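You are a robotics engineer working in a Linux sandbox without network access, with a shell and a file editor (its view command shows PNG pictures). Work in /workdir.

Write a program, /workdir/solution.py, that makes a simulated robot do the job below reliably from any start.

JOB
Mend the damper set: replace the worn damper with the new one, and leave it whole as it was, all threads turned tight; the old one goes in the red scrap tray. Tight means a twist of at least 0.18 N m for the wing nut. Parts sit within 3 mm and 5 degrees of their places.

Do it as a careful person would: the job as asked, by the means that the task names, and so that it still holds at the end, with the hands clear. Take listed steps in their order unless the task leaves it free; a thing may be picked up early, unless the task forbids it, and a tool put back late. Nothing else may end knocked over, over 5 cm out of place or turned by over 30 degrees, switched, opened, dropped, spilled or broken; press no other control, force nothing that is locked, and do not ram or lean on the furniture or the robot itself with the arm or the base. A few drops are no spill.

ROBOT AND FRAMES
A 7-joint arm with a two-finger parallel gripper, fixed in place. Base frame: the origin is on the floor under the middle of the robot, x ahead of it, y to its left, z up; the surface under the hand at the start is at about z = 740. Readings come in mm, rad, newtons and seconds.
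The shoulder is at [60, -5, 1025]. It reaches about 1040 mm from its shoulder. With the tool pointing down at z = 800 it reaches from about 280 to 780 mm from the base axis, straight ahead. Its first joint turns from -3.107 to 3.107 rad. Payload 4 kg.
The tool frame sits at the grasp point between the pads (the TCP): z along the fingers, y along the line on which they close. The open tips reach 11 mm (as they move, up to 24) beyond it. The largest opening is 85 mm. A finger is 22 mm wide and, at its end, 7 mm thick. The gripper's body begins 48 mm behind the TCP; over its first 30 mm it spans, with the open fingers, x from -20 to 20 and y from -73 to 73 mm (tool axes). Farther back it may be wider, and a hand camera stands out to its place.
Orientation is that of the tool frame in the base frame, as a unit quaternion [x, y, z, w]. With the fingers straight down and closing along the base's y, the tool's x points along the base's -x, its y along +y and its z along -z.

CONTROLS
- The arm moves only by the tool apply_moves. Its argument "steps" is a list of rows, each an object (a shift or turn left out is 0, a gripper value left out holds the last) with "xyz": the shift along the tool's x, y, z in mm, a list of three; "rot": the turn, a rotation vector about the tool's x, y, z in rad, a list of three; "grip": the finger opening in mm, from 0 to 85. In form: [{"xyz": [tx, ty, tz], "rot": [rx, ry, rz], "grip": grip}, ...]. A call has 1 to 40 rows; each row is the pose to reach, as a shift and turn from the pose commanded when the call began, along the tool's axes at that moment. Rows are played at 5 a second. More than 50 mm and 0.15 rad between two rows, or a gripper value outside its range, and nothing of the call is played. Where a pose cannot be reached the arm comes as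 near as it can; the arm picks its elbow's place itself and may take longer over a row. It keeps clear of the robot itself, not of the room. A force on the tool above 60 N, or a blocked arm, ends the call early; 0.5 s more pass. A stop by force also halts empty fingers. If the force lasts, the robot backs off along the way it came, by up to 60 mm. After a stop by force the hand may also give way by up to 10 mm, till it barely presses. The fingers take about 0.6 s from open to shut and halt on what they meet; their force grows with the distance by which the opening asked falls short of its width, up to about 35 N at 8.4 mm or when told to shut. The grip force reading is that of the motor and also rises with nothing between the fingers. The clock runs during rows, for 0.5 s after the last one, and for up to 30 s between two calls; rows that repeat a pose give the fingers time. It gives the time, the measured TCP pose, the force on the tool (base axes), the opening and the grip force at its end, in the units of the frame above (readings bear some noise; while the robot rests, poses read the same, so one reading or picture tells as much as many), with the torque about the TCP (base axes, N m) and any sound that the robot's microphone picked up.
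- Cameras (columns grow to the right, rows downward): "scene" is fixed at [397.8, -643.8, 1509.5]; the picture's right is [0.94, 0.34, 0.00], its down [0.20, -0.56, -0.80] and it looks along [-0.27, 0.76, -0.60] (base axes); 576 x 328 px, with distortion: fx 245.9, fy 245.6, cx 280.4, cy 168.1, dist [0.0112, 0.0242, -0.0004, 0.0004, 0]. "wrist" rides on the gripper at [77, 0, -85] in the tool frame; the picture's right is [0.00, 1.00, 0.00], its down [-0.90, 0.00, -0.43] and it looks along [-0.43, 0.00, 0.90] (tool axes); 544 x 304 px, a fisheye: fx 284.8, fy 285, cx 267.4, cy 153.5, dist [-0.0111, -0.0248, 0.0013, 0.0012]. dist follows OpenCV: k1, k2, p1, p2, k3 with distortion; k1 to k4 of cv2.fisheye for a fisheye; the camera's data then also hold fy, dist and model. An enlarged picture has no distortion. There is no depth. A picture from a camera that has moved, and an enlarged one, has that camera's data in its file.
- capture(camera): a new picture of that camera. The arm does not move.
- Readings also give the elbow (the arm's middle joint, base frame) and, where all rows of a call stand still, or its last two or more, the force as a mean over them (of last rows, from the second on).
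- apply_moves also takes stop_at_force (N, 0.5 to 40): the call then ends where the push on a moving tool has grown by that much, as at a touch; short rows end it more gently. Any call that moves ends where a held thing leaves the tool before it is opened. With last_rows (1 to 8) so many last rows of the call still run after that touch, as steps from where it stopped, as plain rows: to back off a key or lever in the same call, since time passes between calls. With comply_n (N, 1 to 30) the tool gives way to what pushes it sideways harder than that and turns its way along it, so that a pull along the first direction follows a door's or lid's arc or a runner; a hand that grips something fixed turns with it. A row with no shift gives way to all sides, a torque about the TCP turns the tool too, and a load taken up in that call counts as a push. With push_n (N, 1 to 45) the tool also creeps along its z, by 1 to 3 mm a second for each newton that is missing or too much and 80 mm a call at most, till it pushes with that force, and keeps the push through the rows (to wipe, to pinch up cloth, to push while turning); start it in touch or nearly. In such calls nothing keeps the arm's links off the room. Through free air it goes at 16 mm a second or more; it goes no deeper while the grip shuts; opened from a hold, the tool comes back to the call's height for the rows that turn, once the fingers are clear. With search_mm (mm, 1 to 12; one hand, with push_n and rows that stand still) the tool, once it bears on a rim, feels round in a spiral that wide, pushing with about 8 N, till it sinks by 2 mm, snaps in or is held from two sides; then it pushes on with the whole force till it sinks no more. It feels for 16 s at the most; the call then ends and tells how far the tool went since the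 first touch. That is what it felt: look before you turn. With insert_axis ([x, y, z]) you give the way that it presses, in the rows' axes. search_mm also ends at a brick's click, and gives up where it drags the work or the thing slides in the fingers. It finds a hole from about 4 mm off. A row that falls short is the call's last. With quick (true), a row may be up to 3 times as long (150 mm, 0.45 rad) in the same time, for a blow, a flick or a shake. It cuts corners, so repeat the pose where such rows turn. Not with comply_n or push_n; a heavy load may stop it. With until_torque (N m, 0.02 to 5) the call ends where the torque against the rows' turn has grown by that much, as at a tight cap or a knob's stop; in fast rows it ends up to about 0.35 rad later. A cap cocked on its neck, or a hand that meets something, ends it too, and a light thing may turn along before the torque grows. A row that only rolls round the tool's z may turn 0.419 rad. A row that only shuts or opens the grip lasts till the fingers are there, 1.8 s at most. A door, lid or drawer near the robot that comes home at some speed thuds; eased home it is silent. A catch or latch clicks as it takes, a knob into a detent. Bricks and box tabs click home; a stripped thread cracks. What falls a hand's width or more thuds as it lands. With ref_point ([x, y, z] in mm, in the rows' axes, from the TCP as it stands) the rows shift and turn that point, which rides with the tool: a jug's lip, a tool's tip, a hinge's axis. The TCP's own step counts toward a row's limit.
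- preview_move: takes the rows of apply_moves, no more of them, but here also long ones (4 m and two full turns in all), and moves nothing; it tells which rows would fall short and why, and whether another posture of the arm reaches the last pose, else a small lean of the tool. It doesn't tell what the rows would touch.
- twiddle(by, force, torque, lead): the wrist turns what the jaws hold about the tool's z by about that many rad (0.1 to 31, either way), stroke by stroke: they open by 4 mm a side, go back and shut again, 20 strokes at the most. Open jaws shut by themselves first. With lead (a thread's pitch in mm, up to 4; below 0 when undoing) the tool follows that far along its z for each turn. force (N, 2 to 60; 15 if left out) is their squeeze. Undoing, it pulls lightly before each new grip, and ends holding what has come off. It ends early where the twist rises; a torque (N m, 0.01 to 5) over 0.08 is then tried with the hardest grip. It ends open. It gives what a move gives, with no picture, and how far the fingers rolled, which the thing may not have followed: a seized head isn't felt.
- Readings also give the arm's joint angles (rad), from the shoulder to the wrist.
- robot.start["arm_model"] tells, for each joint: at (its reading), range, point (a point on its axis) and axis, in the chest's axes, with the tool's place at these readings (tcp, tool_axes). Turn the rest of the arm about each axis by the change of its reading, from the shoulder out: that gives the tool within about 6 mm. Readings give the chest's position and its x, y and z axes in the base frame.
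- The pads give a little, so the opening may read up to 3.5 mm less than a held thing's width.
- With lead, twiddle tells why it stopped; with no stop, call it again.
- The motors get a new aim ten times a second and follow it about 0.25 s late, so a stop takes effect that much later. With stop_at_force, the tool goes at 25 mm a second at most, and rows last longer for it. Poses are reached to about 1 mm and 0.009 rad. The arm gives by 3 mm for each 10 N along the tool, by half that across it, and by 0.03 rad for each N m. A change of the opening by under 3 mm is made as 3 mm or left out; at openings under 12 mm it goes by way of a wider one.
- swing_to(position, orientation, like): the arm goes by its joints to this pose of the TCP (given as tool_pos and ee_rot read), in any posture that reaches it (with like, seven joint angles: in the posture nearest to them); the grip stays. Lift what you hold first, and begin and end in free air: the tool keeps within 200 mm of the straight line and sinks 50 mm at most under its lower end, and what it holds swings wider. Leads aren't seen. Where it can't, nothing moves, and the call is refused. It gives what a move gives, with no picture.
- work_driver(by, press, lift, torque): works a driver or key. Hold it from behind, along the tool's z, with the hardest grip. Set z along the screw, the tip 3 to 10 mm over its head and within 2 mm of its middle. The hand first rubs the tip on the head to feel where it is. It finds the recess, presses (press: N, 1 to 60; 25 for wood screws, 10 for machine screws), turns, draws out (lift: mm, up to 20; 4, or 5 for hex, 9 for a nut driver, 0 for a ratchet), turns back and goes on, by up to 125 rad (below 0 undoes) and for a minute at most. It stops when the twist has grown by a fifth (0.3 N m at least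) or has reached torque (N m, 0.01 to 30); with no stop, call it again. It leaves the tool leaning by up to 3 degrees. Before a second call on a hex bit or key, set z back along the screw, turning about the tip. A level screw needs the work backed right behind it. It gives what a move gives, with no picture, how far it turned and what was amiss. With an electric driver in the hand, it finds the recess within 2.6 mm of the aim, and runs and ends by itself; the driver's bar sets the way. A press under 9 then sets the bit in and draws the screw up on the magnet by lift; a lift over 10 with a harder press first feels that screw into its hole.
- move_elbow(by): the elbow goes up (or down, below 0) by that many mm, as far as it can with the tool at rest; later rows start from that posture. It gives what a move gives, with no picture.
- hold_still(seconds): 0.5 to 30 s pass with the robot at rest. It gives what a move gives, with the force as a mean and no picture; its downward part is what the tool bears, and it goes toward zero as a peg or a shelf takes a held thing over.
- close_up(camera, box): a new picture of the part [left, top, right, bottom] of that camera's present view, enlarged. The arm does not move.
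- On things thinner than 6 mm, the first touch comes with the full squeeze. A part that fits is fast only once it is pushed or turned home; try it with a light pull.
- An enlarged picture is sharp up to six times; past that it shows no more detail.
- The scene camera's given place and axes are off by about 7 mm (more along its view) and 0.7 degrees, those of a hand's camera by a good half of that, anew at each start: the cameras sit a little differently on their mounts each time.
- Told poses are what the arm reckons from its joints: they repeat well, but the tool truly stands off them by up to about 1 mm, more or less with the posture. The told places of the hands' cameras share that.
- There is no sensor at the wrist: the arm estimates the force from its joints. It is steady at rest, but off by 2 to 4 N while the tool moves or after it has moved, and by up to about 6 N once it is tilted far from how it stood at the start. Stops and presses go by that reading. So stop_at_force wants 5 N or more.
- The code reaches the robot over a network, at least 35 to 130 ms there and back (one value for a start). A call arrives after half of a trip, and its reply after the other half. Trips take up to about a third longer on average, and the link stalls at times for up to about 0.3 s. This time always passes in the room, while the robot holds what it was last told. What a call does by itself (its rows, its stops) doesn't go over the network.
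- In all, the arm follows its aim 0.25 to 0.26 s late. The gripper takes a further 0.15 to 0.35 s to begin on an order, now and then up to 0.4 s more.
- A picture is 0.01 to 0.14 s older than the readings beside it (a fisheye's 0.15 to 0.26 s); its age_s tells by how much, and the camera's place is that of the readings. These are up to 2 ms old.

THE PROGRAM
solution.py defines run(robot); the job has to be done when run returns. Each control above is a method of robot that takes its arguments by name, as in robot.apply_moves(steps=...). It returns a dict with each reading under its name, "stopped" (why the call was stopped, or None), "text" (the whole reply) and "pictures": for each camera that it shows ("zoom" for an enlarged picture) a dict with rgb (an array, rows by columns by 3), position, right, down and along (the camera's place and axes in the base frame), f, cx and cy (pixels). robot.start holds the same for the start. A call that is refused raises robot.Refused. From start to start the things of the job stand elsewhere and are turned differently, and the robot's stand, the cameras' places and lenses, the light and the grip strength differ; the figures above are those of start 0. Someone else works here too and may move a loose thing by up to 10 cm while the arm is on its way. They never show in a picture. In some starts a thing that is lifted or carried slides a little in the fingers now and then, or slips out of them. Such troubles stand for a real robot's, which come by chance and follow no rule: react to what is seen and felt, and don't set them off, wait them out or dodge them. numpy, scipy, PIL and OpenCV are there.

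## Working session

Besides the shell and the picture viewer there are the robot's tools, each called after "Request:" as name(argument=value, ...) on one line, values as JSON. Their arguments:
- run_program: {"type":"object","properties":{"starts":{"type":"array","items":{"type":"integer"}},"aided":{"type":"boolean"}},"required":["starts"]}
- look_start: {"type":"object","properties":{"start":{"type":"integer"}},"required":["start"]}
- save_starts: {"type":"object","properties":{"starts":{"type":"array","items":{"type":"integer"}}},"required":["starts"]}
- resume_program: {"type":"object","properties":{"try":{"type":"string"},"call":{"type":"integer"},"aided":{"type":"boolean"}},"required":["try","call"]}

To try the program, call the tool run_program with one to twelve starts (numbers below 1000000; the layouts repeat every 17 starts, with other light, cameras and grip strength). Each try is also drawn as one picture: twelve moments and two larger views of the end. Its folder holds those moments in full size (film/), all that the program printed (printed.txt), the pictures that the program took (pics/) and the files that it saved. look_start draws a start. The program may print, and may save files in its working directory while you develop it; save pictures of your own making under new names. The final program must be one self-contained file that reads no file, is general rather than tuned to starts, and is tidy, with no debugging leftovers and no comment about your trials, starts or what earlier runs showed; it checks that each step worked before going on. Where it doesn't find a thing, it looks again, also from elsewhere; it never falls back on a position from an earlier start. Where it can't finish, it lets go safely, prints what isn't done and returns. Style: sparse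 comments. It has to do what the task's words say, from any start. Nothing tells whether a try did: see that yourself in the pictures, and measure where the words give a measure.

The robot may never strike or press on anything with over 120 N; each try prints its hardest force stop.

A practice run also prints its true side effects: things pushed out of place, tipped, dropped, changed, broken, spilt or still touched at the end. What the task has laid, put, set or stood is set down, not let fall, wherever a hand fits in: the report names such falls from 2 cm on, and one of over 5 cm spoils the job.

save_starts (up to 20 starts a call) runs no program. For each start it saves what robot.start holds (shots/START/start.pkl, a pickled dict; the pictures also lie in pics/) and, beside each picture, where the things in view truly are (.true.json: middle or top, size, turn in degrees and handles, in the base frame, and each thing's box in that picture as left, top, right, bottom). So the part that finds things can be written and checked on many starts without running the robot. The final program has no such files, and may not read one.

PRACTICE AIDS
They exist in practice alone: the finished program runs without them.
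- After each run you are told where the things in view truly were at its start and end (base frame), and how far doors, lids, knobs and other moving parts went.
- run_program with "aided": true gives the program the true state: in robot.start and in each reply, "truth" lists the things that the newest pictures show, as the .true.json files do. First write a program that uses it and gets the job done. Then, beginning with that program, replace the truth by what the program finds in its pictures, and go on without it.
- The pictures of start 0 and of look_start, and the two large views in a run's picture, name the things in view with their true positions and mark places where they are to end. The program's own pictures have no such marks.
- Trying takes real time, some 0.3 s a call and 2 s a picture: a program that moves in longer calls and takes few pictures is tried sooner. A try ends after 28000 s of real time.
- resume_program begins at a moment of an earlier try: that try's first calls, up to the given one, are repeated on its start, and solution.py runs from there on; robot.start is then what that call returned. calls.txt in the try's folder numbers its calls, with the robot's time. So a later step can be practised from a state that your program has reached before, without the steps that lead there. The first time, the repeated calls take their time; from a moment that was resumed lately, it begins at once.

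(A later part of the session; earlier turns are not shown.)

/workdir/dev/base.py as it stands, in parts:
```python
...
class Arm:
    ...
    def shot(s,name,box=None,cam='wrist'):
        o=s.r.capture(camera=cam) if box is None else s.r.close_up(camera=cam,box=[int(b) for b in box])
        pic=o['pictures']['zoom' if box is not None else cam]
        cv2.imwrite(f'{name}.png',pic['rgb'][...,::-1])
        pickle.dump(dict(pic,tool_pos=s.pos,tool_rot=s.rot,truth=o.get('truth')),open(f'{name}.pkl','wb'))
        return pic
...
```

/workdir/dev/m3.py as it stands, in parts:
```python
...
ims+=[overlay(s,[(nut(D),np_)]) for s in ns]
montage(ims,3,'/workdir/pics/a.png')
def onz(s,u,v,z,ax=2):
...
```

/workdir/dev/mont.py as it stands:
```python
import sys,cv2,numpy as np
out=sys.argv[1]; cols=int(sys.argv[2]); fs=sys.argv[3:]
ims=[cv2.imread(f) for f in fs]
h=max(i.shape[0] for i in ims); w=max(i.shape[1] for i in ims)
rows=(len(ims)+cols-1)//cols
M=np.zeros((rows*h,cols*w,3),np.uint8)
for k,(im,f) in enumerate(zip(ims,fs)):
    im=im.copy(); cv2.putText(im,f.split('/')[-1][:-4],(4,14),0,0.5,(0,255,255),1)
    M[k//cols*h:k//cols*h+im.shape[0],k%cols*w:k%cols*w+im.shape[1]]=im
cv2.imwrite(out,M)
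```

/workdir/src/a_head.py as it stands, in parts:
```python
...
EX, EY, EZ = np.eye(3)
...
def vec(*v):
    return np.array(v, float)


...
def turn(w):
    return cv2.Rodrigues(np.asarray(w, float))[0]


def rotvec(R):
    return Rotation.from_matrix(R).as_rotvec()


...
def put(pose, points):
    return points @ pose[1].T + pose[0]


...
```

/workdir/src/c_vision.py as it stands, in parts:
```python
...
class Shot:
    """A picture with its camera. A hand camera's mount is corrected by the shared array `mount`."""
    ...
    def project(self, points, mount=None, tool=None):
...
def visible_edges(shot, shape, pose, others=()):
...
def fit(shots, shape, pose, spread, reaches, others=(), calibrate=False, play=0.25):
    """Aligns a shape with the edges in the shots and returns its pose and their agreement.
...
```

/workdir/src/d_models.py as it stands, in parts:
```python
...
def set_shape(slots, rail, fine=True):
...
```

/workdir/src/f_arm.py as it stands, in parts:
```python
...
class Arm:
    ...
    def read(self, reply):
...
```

```bash
cd /workdir && mkdir -p pics && python3 dev/mont.py pics/a.png 3 runs/011_start{4,5,7,10}/pics/{003,008,012}_wrist.png 2>&1; ls runs/011_start5/pics runs/011_start7/pics runs/011_start10/pics | grep png | tr '\n' ' '
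```

```text
[ WARN:0@0.026] global loadsave.cpp:275 findDecoder imread_('runs/011_start5/pics/003_wrist.png'): can't open/read file: check file path/integrity
[ WARN:0@0.038] global loadsave.cpp:275 findDecoder imread_('runs/011_start7/pics/003_wrist.png'): can't open/read file: check file path/integrity
[ WARN:0@0.038] global loadsave.cpp:275 findDecoder imread_('runs/011_start7/pics/008_wrist.png'): can't open/read file: check file path/integrity
[ WARN:0@0.038] global loadsave.cpp:275 findDecoder imread_('runs/011_start7/pics/012_wrist.png'): can't open/read file: check file path/integrity
[ WARN:0@0.038] global loadsave.cpp:275 findDecoder imread_('runs/011_start10/pics/003_wrist.png'): can't open/read file: check file path/integrity
[ WARN:0@0.038] global loadsave.cpp:275 findDecoder imread_('runs/011_start10/pics/008_wrist.png'): can't open/read file: check file path/integrity
[ WARN:0@0.038] global loadsave.cpp:275 findDecoder imread_('runs/011_start10/pics/012_wrist.png'): can't open/read file: check file path/integrity
Traceback (most recent call last):
  File "/workdir/dev/mont.py", line 4, in <module>
    h=max(i.shape[0] for i in ims); w=max(i.shape[1] for i in ims)
  File "/workdir/dev/mont.py", line 4, in <genexpr>
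    h=max(i.shape[0] for i in ims); w=max(i.shape[1] for i in ims)
          ^^^^^^^
AttributeError: 'NoneType' object has no attribute 'shape'
000_scene.png 000_wrist.png 005_wrist.png 006_zoom.png 010_wrist.png 013_wrist.png 017_wrist.png 018_zoom.png 022_wrist.png 023_zoom.png 027_zoom.png 030_zoom.png 034_zoom.png 038_zoom.png 041_zoom.png 045_zoom.png 000_scene.png 000_wrist.png 004_wrist.png 005_zoom.png 008_wrist.png 012_wrist.png 016_wrist.png 017_zoom.png 021_wrist.png 022_zoom.png 026_zoom.png 029_zoom.png 033_zoom.png 037_zoom.png 040_zoom.png 044_zoom.png 000_scene.png 000_wrist.png 005_wrist.png 006_zoom.png 010_wrist.png 013_wrist.png 017_wrist.png 018_zoom.png 022_wrist.png 023_zoom.png 027_zoom.png 030_zoom.png 034_zoom.png 037_zoom.png 041_zoom.png 044_zoom.png 
```

```bash
cd /workdir && cat > dev/lib.py <<'E'
import pickle,sys,glob,json,time,os
for f in sorted(glob.glob('/workdir/src/*.py')): exec(compile(open(f).read(),f,'exec'))
np.set_printoptions(suppress=True,precision=2,linewidth=160)
def load(f,mount=None):
    d=pickle.load(open(f,'rb'))
    s=Shot.__new__(Shot); s.__dict__.update(d)
    s.tone=cv2.GaussianBlur(np.sqrt(s.rgb.astype(np.float32) + 6) * 16, (0, 0), 0.8)
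    if mount is not None: s.mount=mount
    s.name=f
    return s
def loads(pattern,mount=None): return [load(f,mount) for f in sorted(glob.glob(pattern))]
def overlay(shot,items,z=1):
    im=cv2.resize(shot.rgb[...,::-1],None,fx=z,fy=z,interpolation=cv2.INTER_CUBIC)
    for shape,pose in items:
        w,l=visible_edges(shot,shape,pose,[i for i in items if i[0] is not shape])
        for u in shot.project(put(pose,l)): cv2.circle(im,tuple((((u+.5)*z-.5)*16).round().astype(int)),12,(255,255,0),-1,cv2.LINE_AA,4)
    return im
def montage(ims,cols,out='/workdir/pics/a.png'):
    ims=[i if i.ndim==3 else cv2.cvtColor(i,cv2.COLOR_GRAY2BGR) for i in ims]
    h=max(i.shape[0] for i in ims); w=max(i.shape[1] for i in ims); rows=(len(ims)+cols-1)//cols
    M=np.zeros((rows*h,cols*w,3),np.uint8)
    for k,im in enumerate(ims): M[k//cols*h:k//cols*h+im.shape[0],k%cols*w:k%cols*w+im.shape[1]]=im
    cv2.imwrite(out,M)
def bgr(s): return np.ascontiguousarray(s.rgb[...,::-1])
def truth(d):
    t=json.load(open(d+'/truth.json')); return (vec(*t['S'][:3]),turn(t['S'][3]*EZ)),t['T']
E
cat > /tmp/v.py <<'E'
exec(open('/workdir/dev/lib.py').read())
montage([bgr(s) for k in (4,5,7,10) for s in loads(f'runs/011_start{k}/*_ov.pkl')],3)
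montage([bgr(s) for k in (12,13,15,16) for s in loads(f'runs/011_start{k}/*_ov.pkl')],3,'pics/b.png')
montage([cv2.resize(bgr(s),(408,408),interpolation=cv2.INTER_AREA) for k in (4,5,7,10,12,13,15,16) for s in loads(f'runs/011_start{k}/*_dz.pkl')],4,'pics/c.png')
E
python3 /tmp/v.py
```

```text
(no output)
```

View /workdir/pics/a.png

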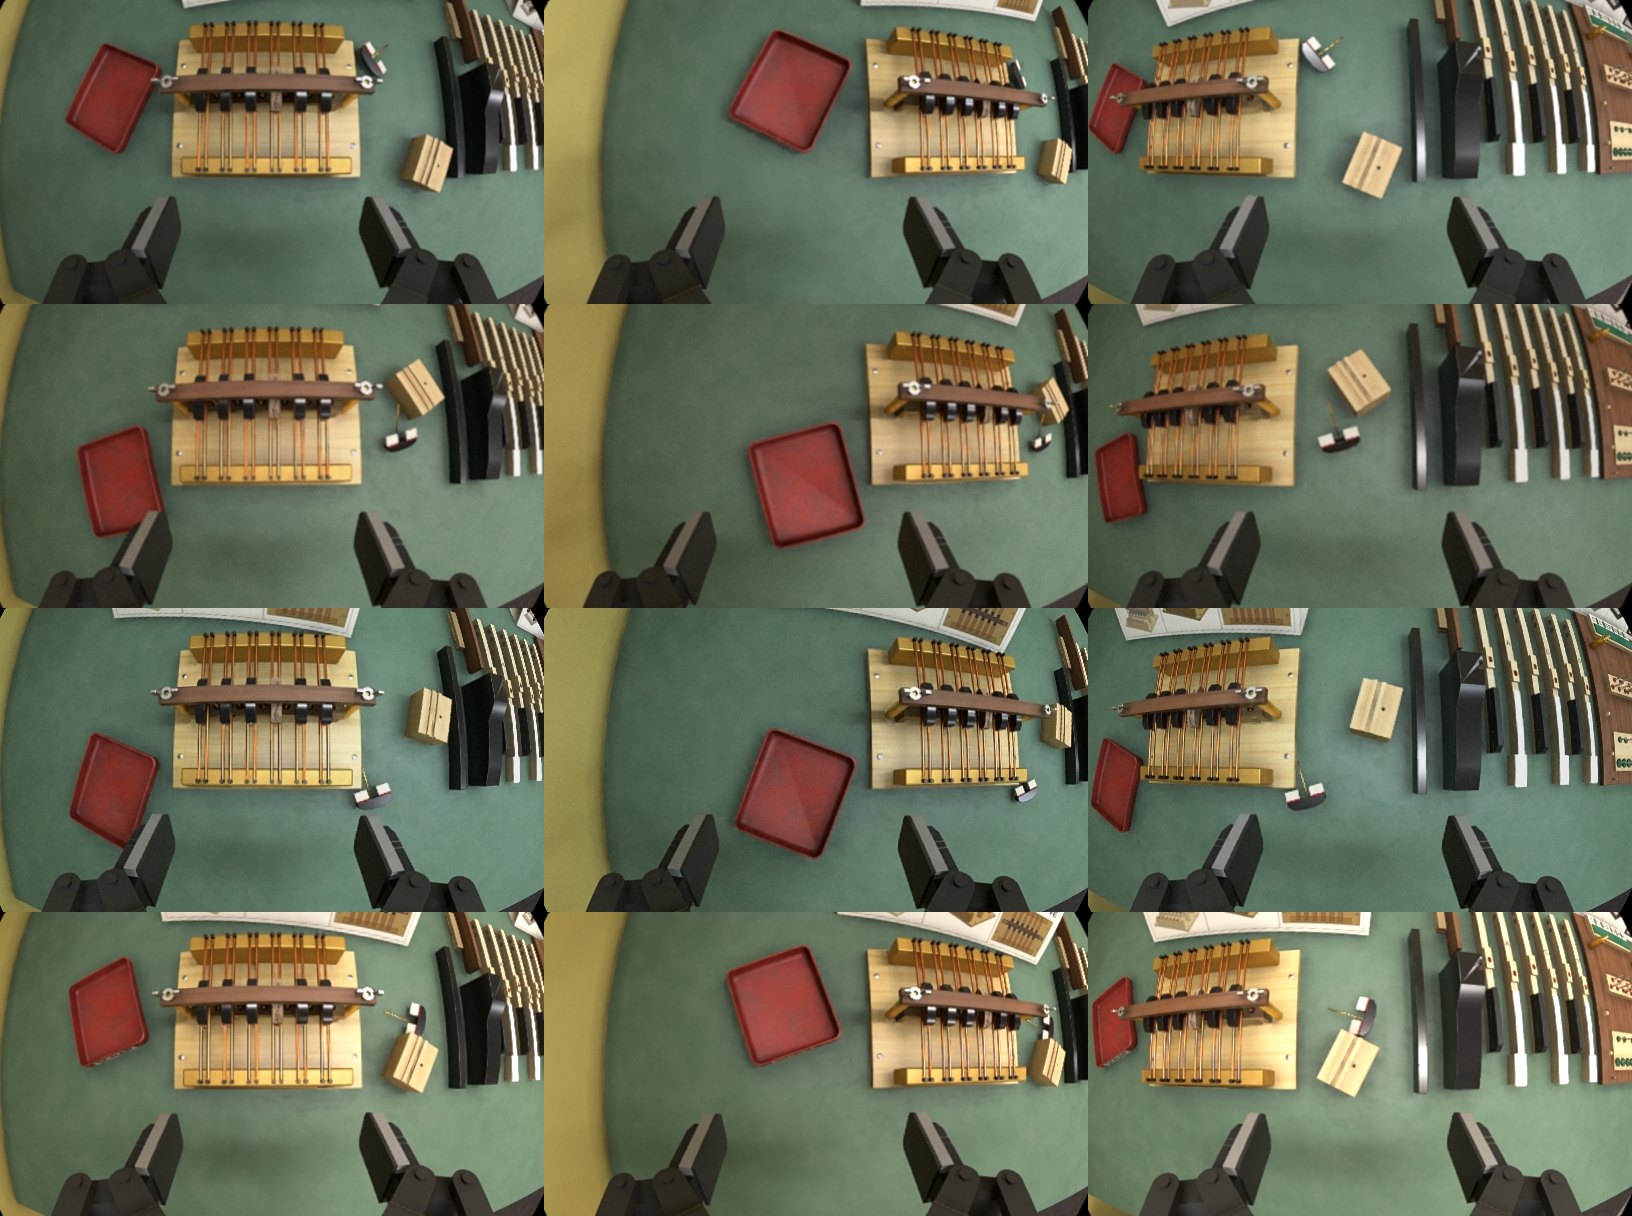

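View /workdir/pics/b.png

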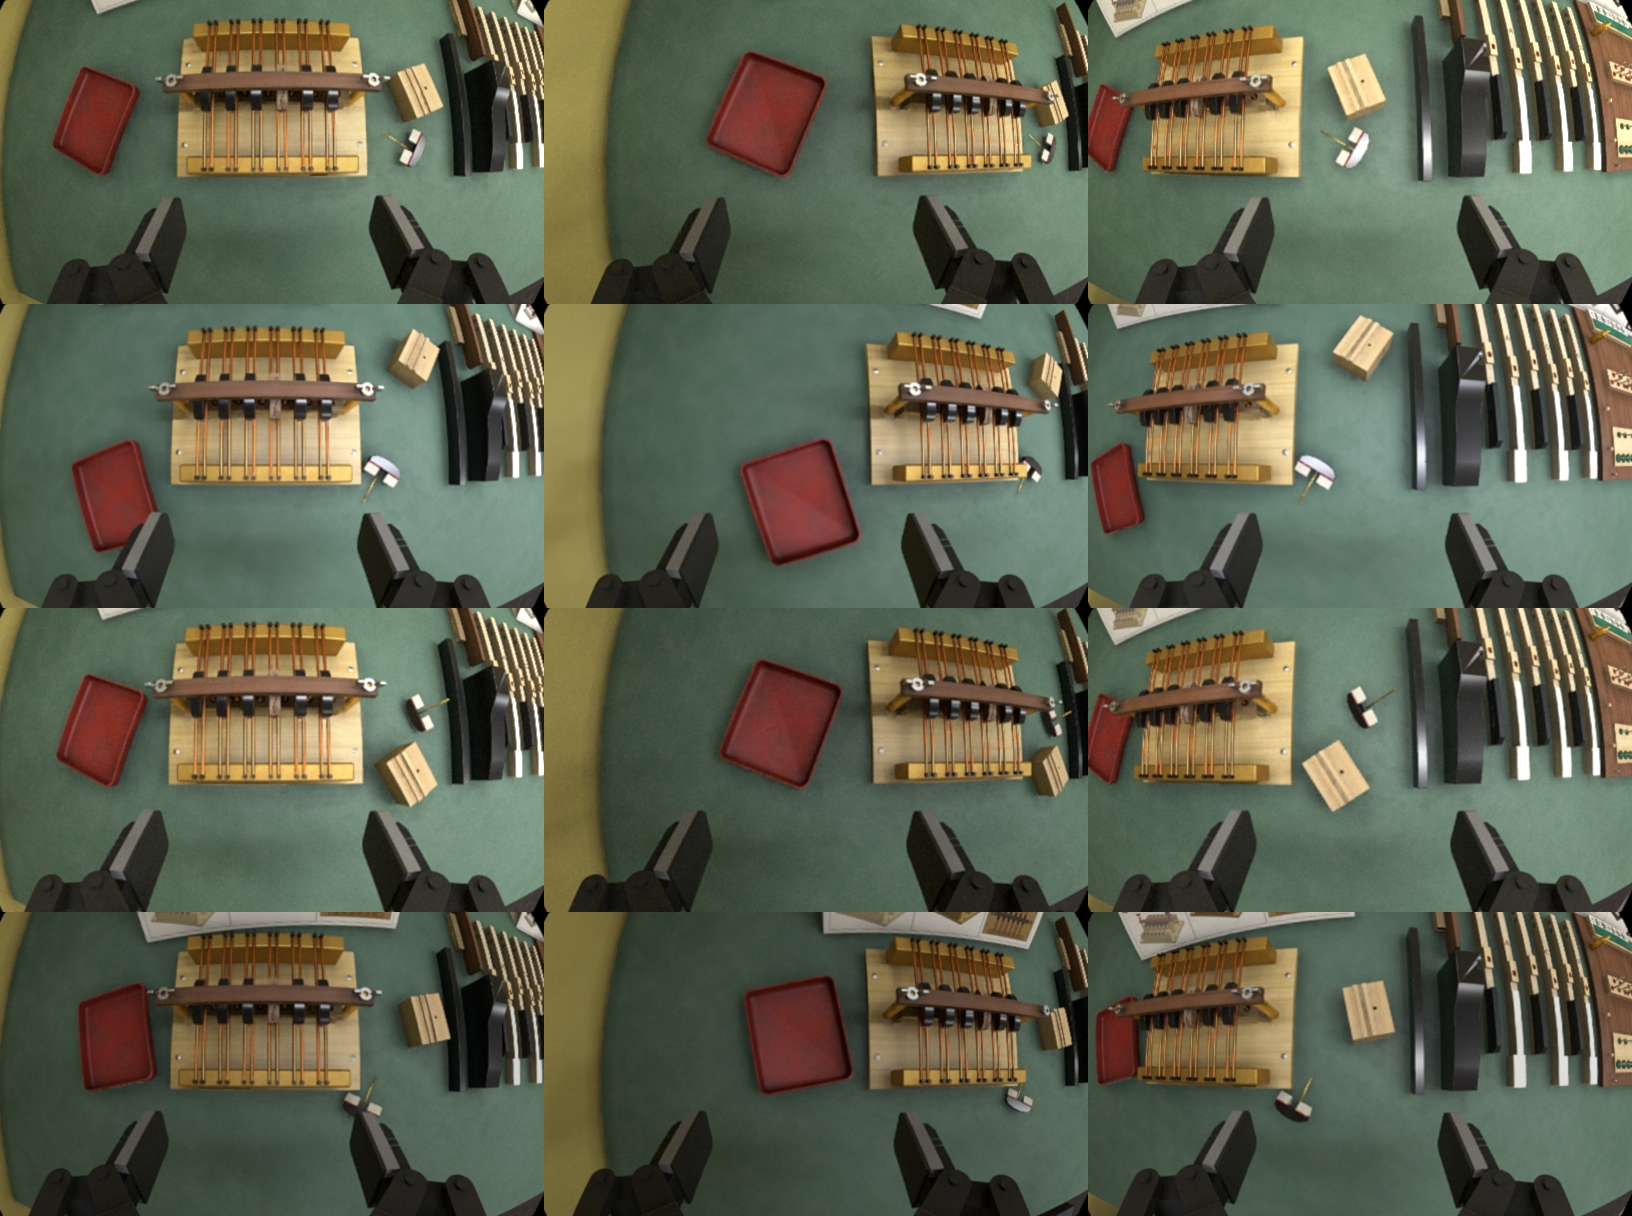

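View /workdir/pics/c.png

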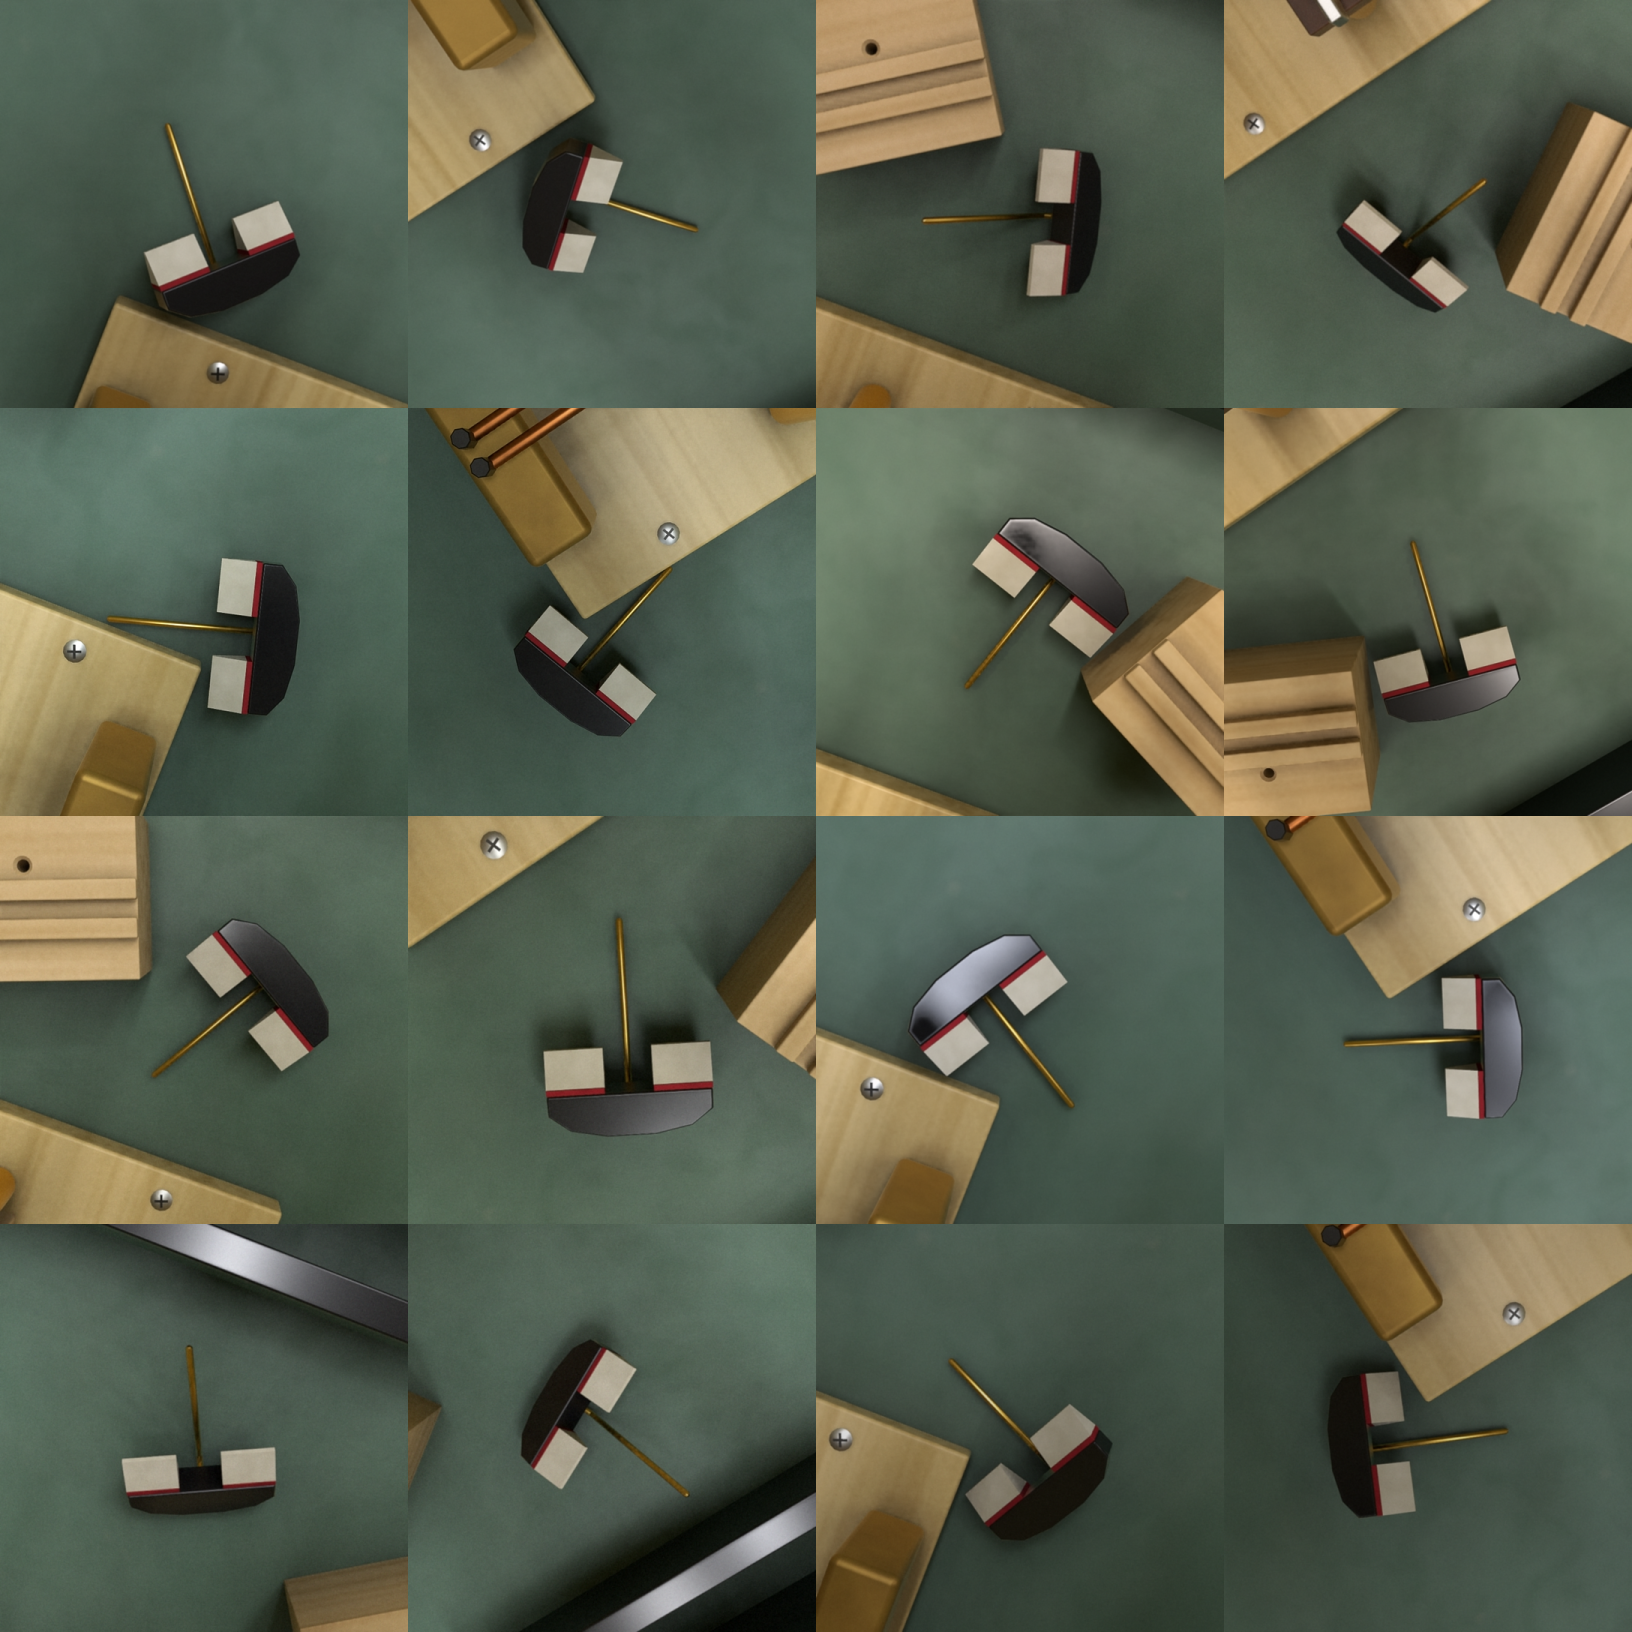

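```bash
cd /workdir && cat > /tmp/v.py <<'E'
exec(open('/workdir/dev/lib.py').read())
for k in range(17):
    for f in glob.glob(f'shots/{k}/pics/*scene.true.json')+glob.glob(f'shots/{k}/*scene.true.json'):
        t=json.load(open(f))
        t=t if isinstance(t,list) else t.get('things',t)
        for x in t:
            if x['name']=='new damper': print(k,{a:b for a,b in x.items() if a!='name'})
ims=[]
for k in (4,5,7,10,12,13,15,16):
    S,T=truth(f'runs/011_start{k}')
    m=np.zeros(7); sh=loads(f'runs/011_start{k}/*_cal.pkl',m)+loads(f'runs/011_start{k}/*_ovz.pkl',m)
    F=set_shape(range(6),True)
    t0=time.time()
    pose,sc=fit(sh,F,S,[5,5,1,.003,.003,.02],[8,6,4,3,2,1.5,1,0.7],calibrate=True)
    print(k,pose[0]-S[0],np.degrees(rotvec(pose[1]@S[1].T)),round(sc,2),m[:3],m[3:]*1000,round(time.time()-t0,1))
    np.save(f'runs/011_start{k}/mount.npy',m)
    if k==12: montage([overlay(s,[(F,pose)]) for s in sh[:6]],3)
E
python3 /tmp/v.py
```

```text
0 {'centre': [650.0, 60.0, 750.0], 'size': [22.0, 54.0, 69.0], 'yaw': 94.0, 'tilt': 88, 'foot_top_z': [729.0, 771.0], 'box': [395, 232, 417, 248]}
1 {'centre': [81.0, -598.0, 751.0], 'size': [22.0, 54.0, 69.0], 'yaw': -81.0, 'tilt': 91, 'foot_top_z': [739.0, 762.0], 'box': [255, 177, 271, 191]}
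2 {'centre': [700.0, -39.0, 751.0], 'size': [22.0, 54.0, 69.0], 'yaw': -100.0, 'tilt': 91, 'foot_top_z': [739.0, 762.0], 'box': [219, 157, 236, 168]}
3 {'centre': [565.0, -73.0, 751.0], 'size': [22.0, 54.0, 69.0], 'yaw': -44.0, 'tilt': 91, 'foot_top_z': [739.0, 762.0], 'box': [415, 265, 435, 282]}
4 {'centre': [-68.0, -717.0, 750.0], 'size': [22.0, 54.0, 69.0], 'yaw': -49.0, 'tilt': 90, 'foot_top_z': [730.0, 769.0], 'box': [171, 256, 193, 277]}
5 {'centre': [605.0, -85.0, 764.0], 'size': [22.0, 54.0, 69.0], 'yaw': 16.0, 'tilt': 132, 'foot_top_z': [732.0, 795.0], 'box': [247, 187, 262, 200]}
6 {'centre': [77.0, -585.0, 751.0], 'size': [22.0, 54.0, 69.0], 'yaw': -65.0, 'tilt': 91, 'foot_top_z': [739.0, 762.0], 'box': [274, 223, 295, 247]}
7 {'centre': [531.0, 163.0, 751.0], 'size': [22.0, 54.0, 69.0], 'yaw': 16.0, 'tilt': 91, 'foot_top_z': [739.0, 762.0], 'box': [208, 139, 223, 153]}
8 {'centre': [737.0, -10.0, 751.0], 'size': [22.0, 54.0, 69.0], 'yaw': 74.0, 'tilt': 91, 'foot_top_z': [739.0, 762.0], 'box': [160, 101, 174, 112]}
9 {'centre': [642.0, -96.0, 751.0], 'size': [22.0, 54.0, 69.0], 'yaw': -109.0, 'tilt': 91, 'foot_top_z': [739.0, 762.0], 'box': [380, 153, 395, 165]}
10 {'centre': [681.0, -52.0, 751.0], 'size': [22.0, 54.0, 69.0], 'yaw': 73.0, 'tilt': 91, 'foot_top_z': [739.0, 762.0], 'box': [315, 166, 333, 179]}
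11 {'centre': [521.0, 57.0, 751.0], 'size': [22.0, 54.0, 69.0], 'yaw': -20.0, 'tilt': 91, 'foot_top_z': [739.0, 762.0], 'box': [408, 175, 429, 189]}
12 {'centre': [415.0, -394.0, 751.0], 'size': [22.0, 54.0, 69.0], 'yaw': 15.0, 'tilt': 91, 'foot_top_z': [739.0, 762.0], 'box': [339, 157, 348, 166]}
13 {'centre': [578.0, 1.0, 751.0], 'size': [22.0, 54.0, 69.0], 'yaw': 150.0, 'tilt': 91, 'foot_top_z': [739.0, 762.0], 'box': [420, 250, 440, 270]}
14 {'centre': [435.0, -417.0, 751.0], 'size': [22.0, 54.0, 69.0], 'yaw': -125.0, 'tilt': 91, 'foot_top_z': [739.0, 762.0], 'box': [271, 272, 293, 304]}
15 {'centre': [635.0, 62.0, 764.0], 'size': [22.0, 54.0, 69.0], 'yaw': -65.0, 'tilt': 132, 'foot_top_z': [732.0, 795.0], 'box': [381, 216, 396, 231]}
16 {'centre': [465.0, 163.0, 750.0], 'size': [22.0, 54.0, 69.0], 'yaw': -116.0, 'tilt': 90, 'foot_top_z': [730.0, 769.0], 'box': [435, 332, 467, 361]}
4 [-0.19  0.08 -0.29] [-0.05  0.07  0.3 ] 0.65 [ 1.45 -3.51 -7.59] [ -8.19   4.11 -12.6    2.06] 3.6
5 [ 0.49 -0.22 -0.04] [-0.   -0.1   0.31] 0.59 [ 4.08  2.52 -2.68] [2.83 2.13 0.46 2.85] 3.6
7 [-0.01 -0.47 -0.66] [ 0.03 -0.05  0.27] 0.62 [ 4.38  1.17 -5.02] [ 4.12  4.2  -8.68  5.58] 3.6
10 [-0.17  0.21  0.67] [ 0.    0.02 -0.28] 0.68 [ 5.03 -1.75 -7.4 ] [-4.51 -6.5   5.3   1.44] 3.6
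12 [-0.21  0.16 -0.29] [ 0.07  0.1  -0.13] 0.65 [ 0.42 -3.51 -3.71] [ 3.15 -2.96 10.95  3.14] 3.6
13 [ 0.24 -0.29 -1.02] [ 0.01 -0.1   0.29] 0.61 [ 4.01  0.38 -0.83] [-1.12  0.4  -4.94  2.34] 3.7
15 [ 0.59  0.39 -0.94] [-0.14 -0.08  0.39] 0.63 [-2.08  0.35  4.57] [-4.02 -3.78 -0.83  3.87] 3.6
16 [ 0.35 -0.04 -0.05] [-0.07 -0.14  0.4 ] 0.64 [ 2.39  4.19 -3.93] [ 5.26 -5.16 -5.3   3.86] 3.6
```

View /workdir/pics/a.png

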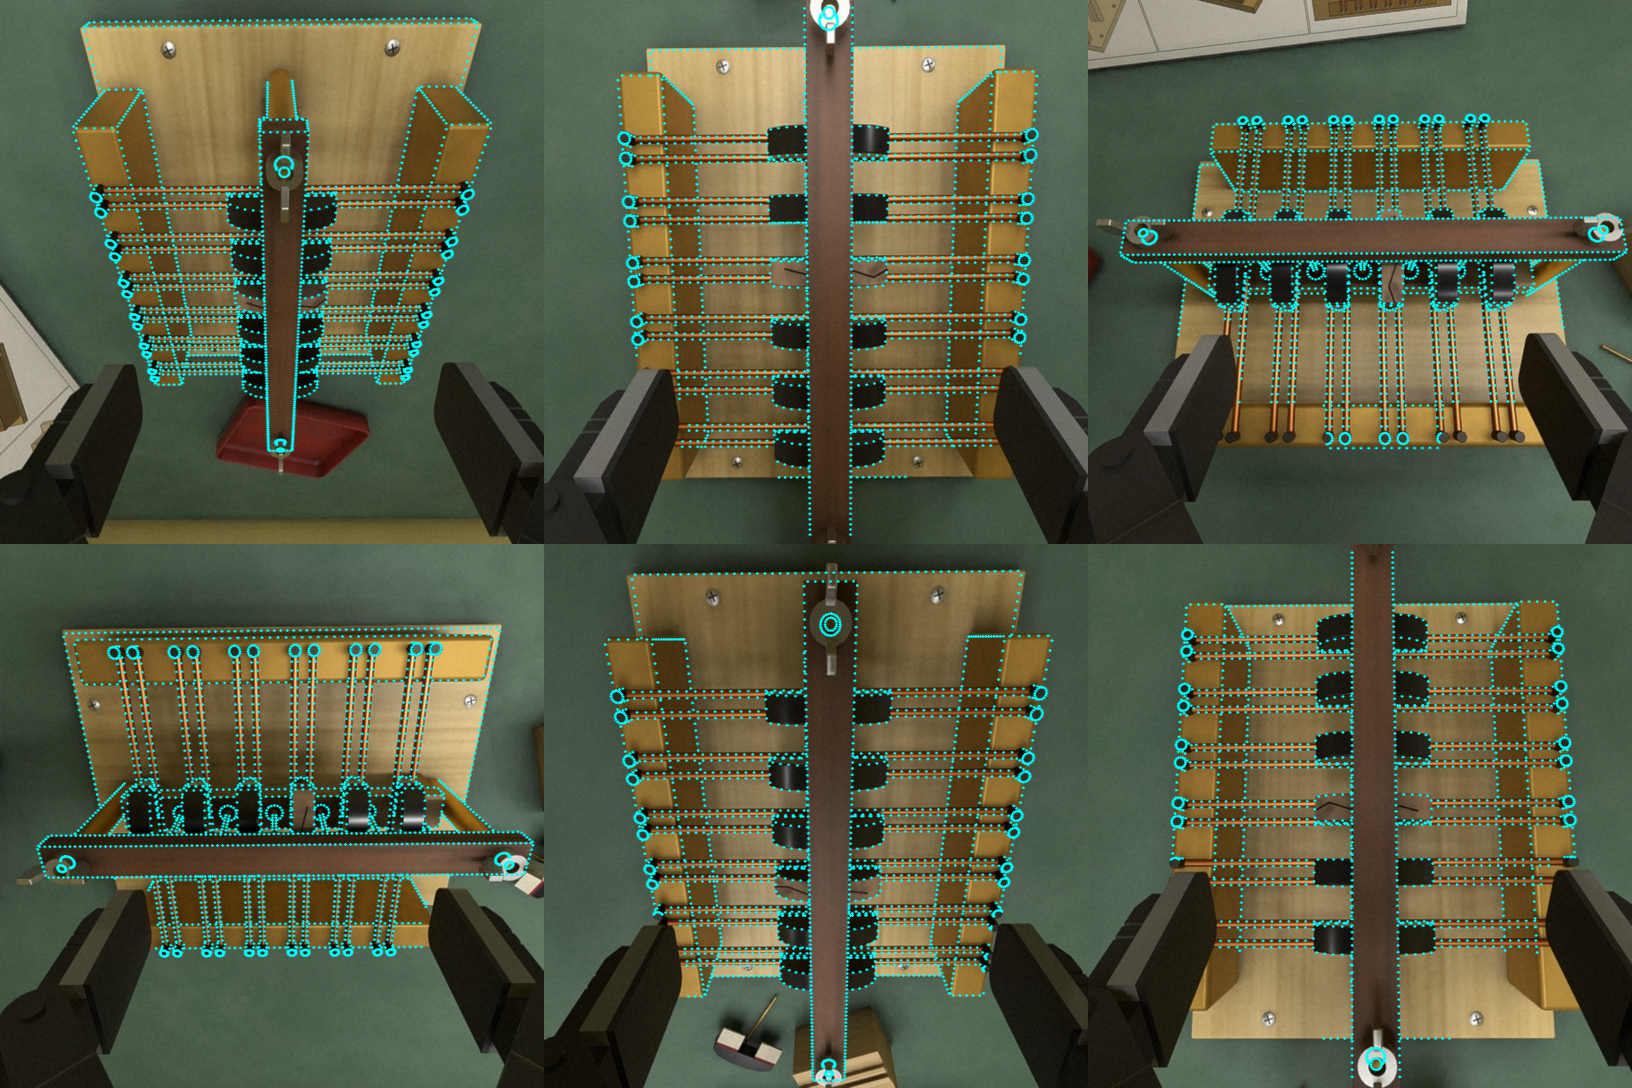

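```bash
cd /workdir && cat > /tmp/v.py <<'E'
exec(open('/workdir/dev/lib.py').read())
def logs(rgb):
    v=np.log(cv2.GaussianBlur(rgb.astype(np.float32),(0,0),0.7)+8)
    return np.dstack([v[...,0]-v[...,1],v[...,2]-v[...,1],v.mean(2)])
ims=[]
for k in (4,7,12,16):
    s=loads(f'runs/011_start{k}/*_ov.pkl')[2]
    L=logs(s.rgb); ref=np.median(L[(L[...,0]<-0.1)],0); print(k,ref)
    d=L-ref
    ims+=[np.clip(128+d[...,0]*250,0,255).astype(np.uint8),np.clip(128+d[...,1]*250,0,255).astype(np.uint8),np.clip(128+d[...,2]*100,0,255).astype(np.uint8)]
montage(ims,3)
ims=[]
for k in list(range(34))+[1000,5000,123456]:
    st=pickle.load(open(f'shots/{k}/start.pkl','rb'))
    out=[]
    for c in('scene','wrist'):
        L=logs(st['pictures'][c]['rgb']); m=(L[...,0]<-0.08)&(L[...,1]<0.0); out+=[np.median(L[m],0),round(m.mean(),2)]
    print(k,*out)
    if k<17: ims.append(cv2.resize(st['pictures']['scene']['rgb'][...,::-1],None,fx=.7,fy=.7,interpolation=cv2.INTER_AREA))
montage(ims,4,'pics/b.png')
E
python3 /tmp/v.py
```

```text
4 [-0.19 -0.14  4.69]
7 [-0.23 -0.14  4.69]
12 [-0.19 -0.18  4.77]
16 [-0.18 -0.15  4.49]
0 [-0.16 -0.17  4.63] 0.15 [-0.18 -0.16  4.62] 0.52
1 [-0.18 -0.22  4.46] 0.19 [-0.17 -0.23  4.8 ] 0.4
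2 [-0.14 -0.22  4.73] 0.24 [-0.13 -0.2   5.07] 0.55
3 [-0.18 -0.17  4.41] 0.18 [-0.19 -0.15  4.9 ] 0.63
4 [-0.21 -0.18  4.54] 0.33 [-0.2  -0.15  4.77] 0.37
5 [-0.17 -0.15  4.46] 0.19 [-0.15 -0.17  4.8 ] 0.62
6 [-0.21 -0.16  4.56] 0.4 [-0.19 -0.18  4.72] 0.46
7 [-0.22 -0.15  4.67] 0.26 [-0.23 -0.14  4.88] 0.3
8 [-0.2  -0.17  4.69] 0.28 [-0.23 -0.13  4.79] 0.64
9 [-0.21 -0.15  4.62] 0.25 [-0.21 -0.13  4.88] 0.52
10 [-0.13 -0.23  4.43] 0.26 [-0.15 -0.19  4.92] 0.61
11 [-0.21 -0.15  4.6 ] 0.32 [-0.2  -0.17  4.77] 0.56
12 [-0.17 -0.2   4.44] 0.19 [-0.19 -0.18  4.83] 0.44
13 [-0.22 -0.12  4.34] 0.2 [-0.2  -0.11  4.81] 0.62
14 [-0.22 -0.14  4.78] 0.19 [-0.26 -0.16  4.77] 0.39
15 [-0.08 -0.23  4.12] 0.01 [-0.19 -0.15  4.83] 0.61
16 [-0.21 -0.17  4.06] 0.13 [-0.18 -0.15  4.51] 0.41
17 [-0.23 -0.17  4.53] 0.07 [-0.21 -0.16  4.67] 0.53
18 [-0.08 -0.27  4.69] 0.0 [-0.19 -0.2   4.75] 0.31
19 [-0.23 -0.16  4.36] 0.1 [-0.24 -0.12  4.73] 0.51
20 [-0.2  -0.14  4.61] 0.22 [-0.17 -0.16  5.  ] 0.6
21 [-0.21 -0.15  4.66] 0.2 [-0.23 -0.15  4.76] 0.38
22 [-0.23 -0.19  4.54] 0.24 [-0.2  -0.16  4.76] 0.44
23 [-0.18 -0.21  4.21] 0.16 [-0.23 -0.18  4.75] 0.38
24 [-0.14 -0.24  4.51] 0.19 [-0.16 -0.2   4.99] 0.58
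25 [-0.22 -0.18  4.22] 0.12 [-0.19 -0.16  4.72] 0.54
26 [-0.2  -0.18  4.6 ] 0.3 [-0.18 -0.18  4.84] 0.53
27 [-0.18 -0.19  4.66] 0.28 [-0.18 -0.14  4.99] 0.56
28 [-0.17 -0.21  4.58] 0.23 [-0.15 -0.22  5.08] 0.42
29 [-0.22 -0.16  4.58] 0.21 [-0.16 -0.21  5.08] 0.48
30 [-0.23 -0.14  4.88] 0.2 [-0.21 -0.15  5.09] 0.64
31 [-0.18 -0.18  4.22] 0.21 [-0.21 -0.19  4.71] 0.46
32 [-0.24 -0.15  4.77] 0.34 [-0.18 -0.18  5.03] 0.34
33 [-0.26 -0.08  4.46] 0.33 [-0.17 -0.14  4.81] 0.55
1000 [-0.19 -0.15  4.78] 0.38 [-0.21 -0.16  4.8 ] 0.45
5000 [-0.27 -0.11  4.46] 0.2 [-0.19 -0.13  4.8 ] 0.51
123456 [-0.17 -0.2   4.36] 0.1 [-0.2  -0.17  4.72] 0.58
```

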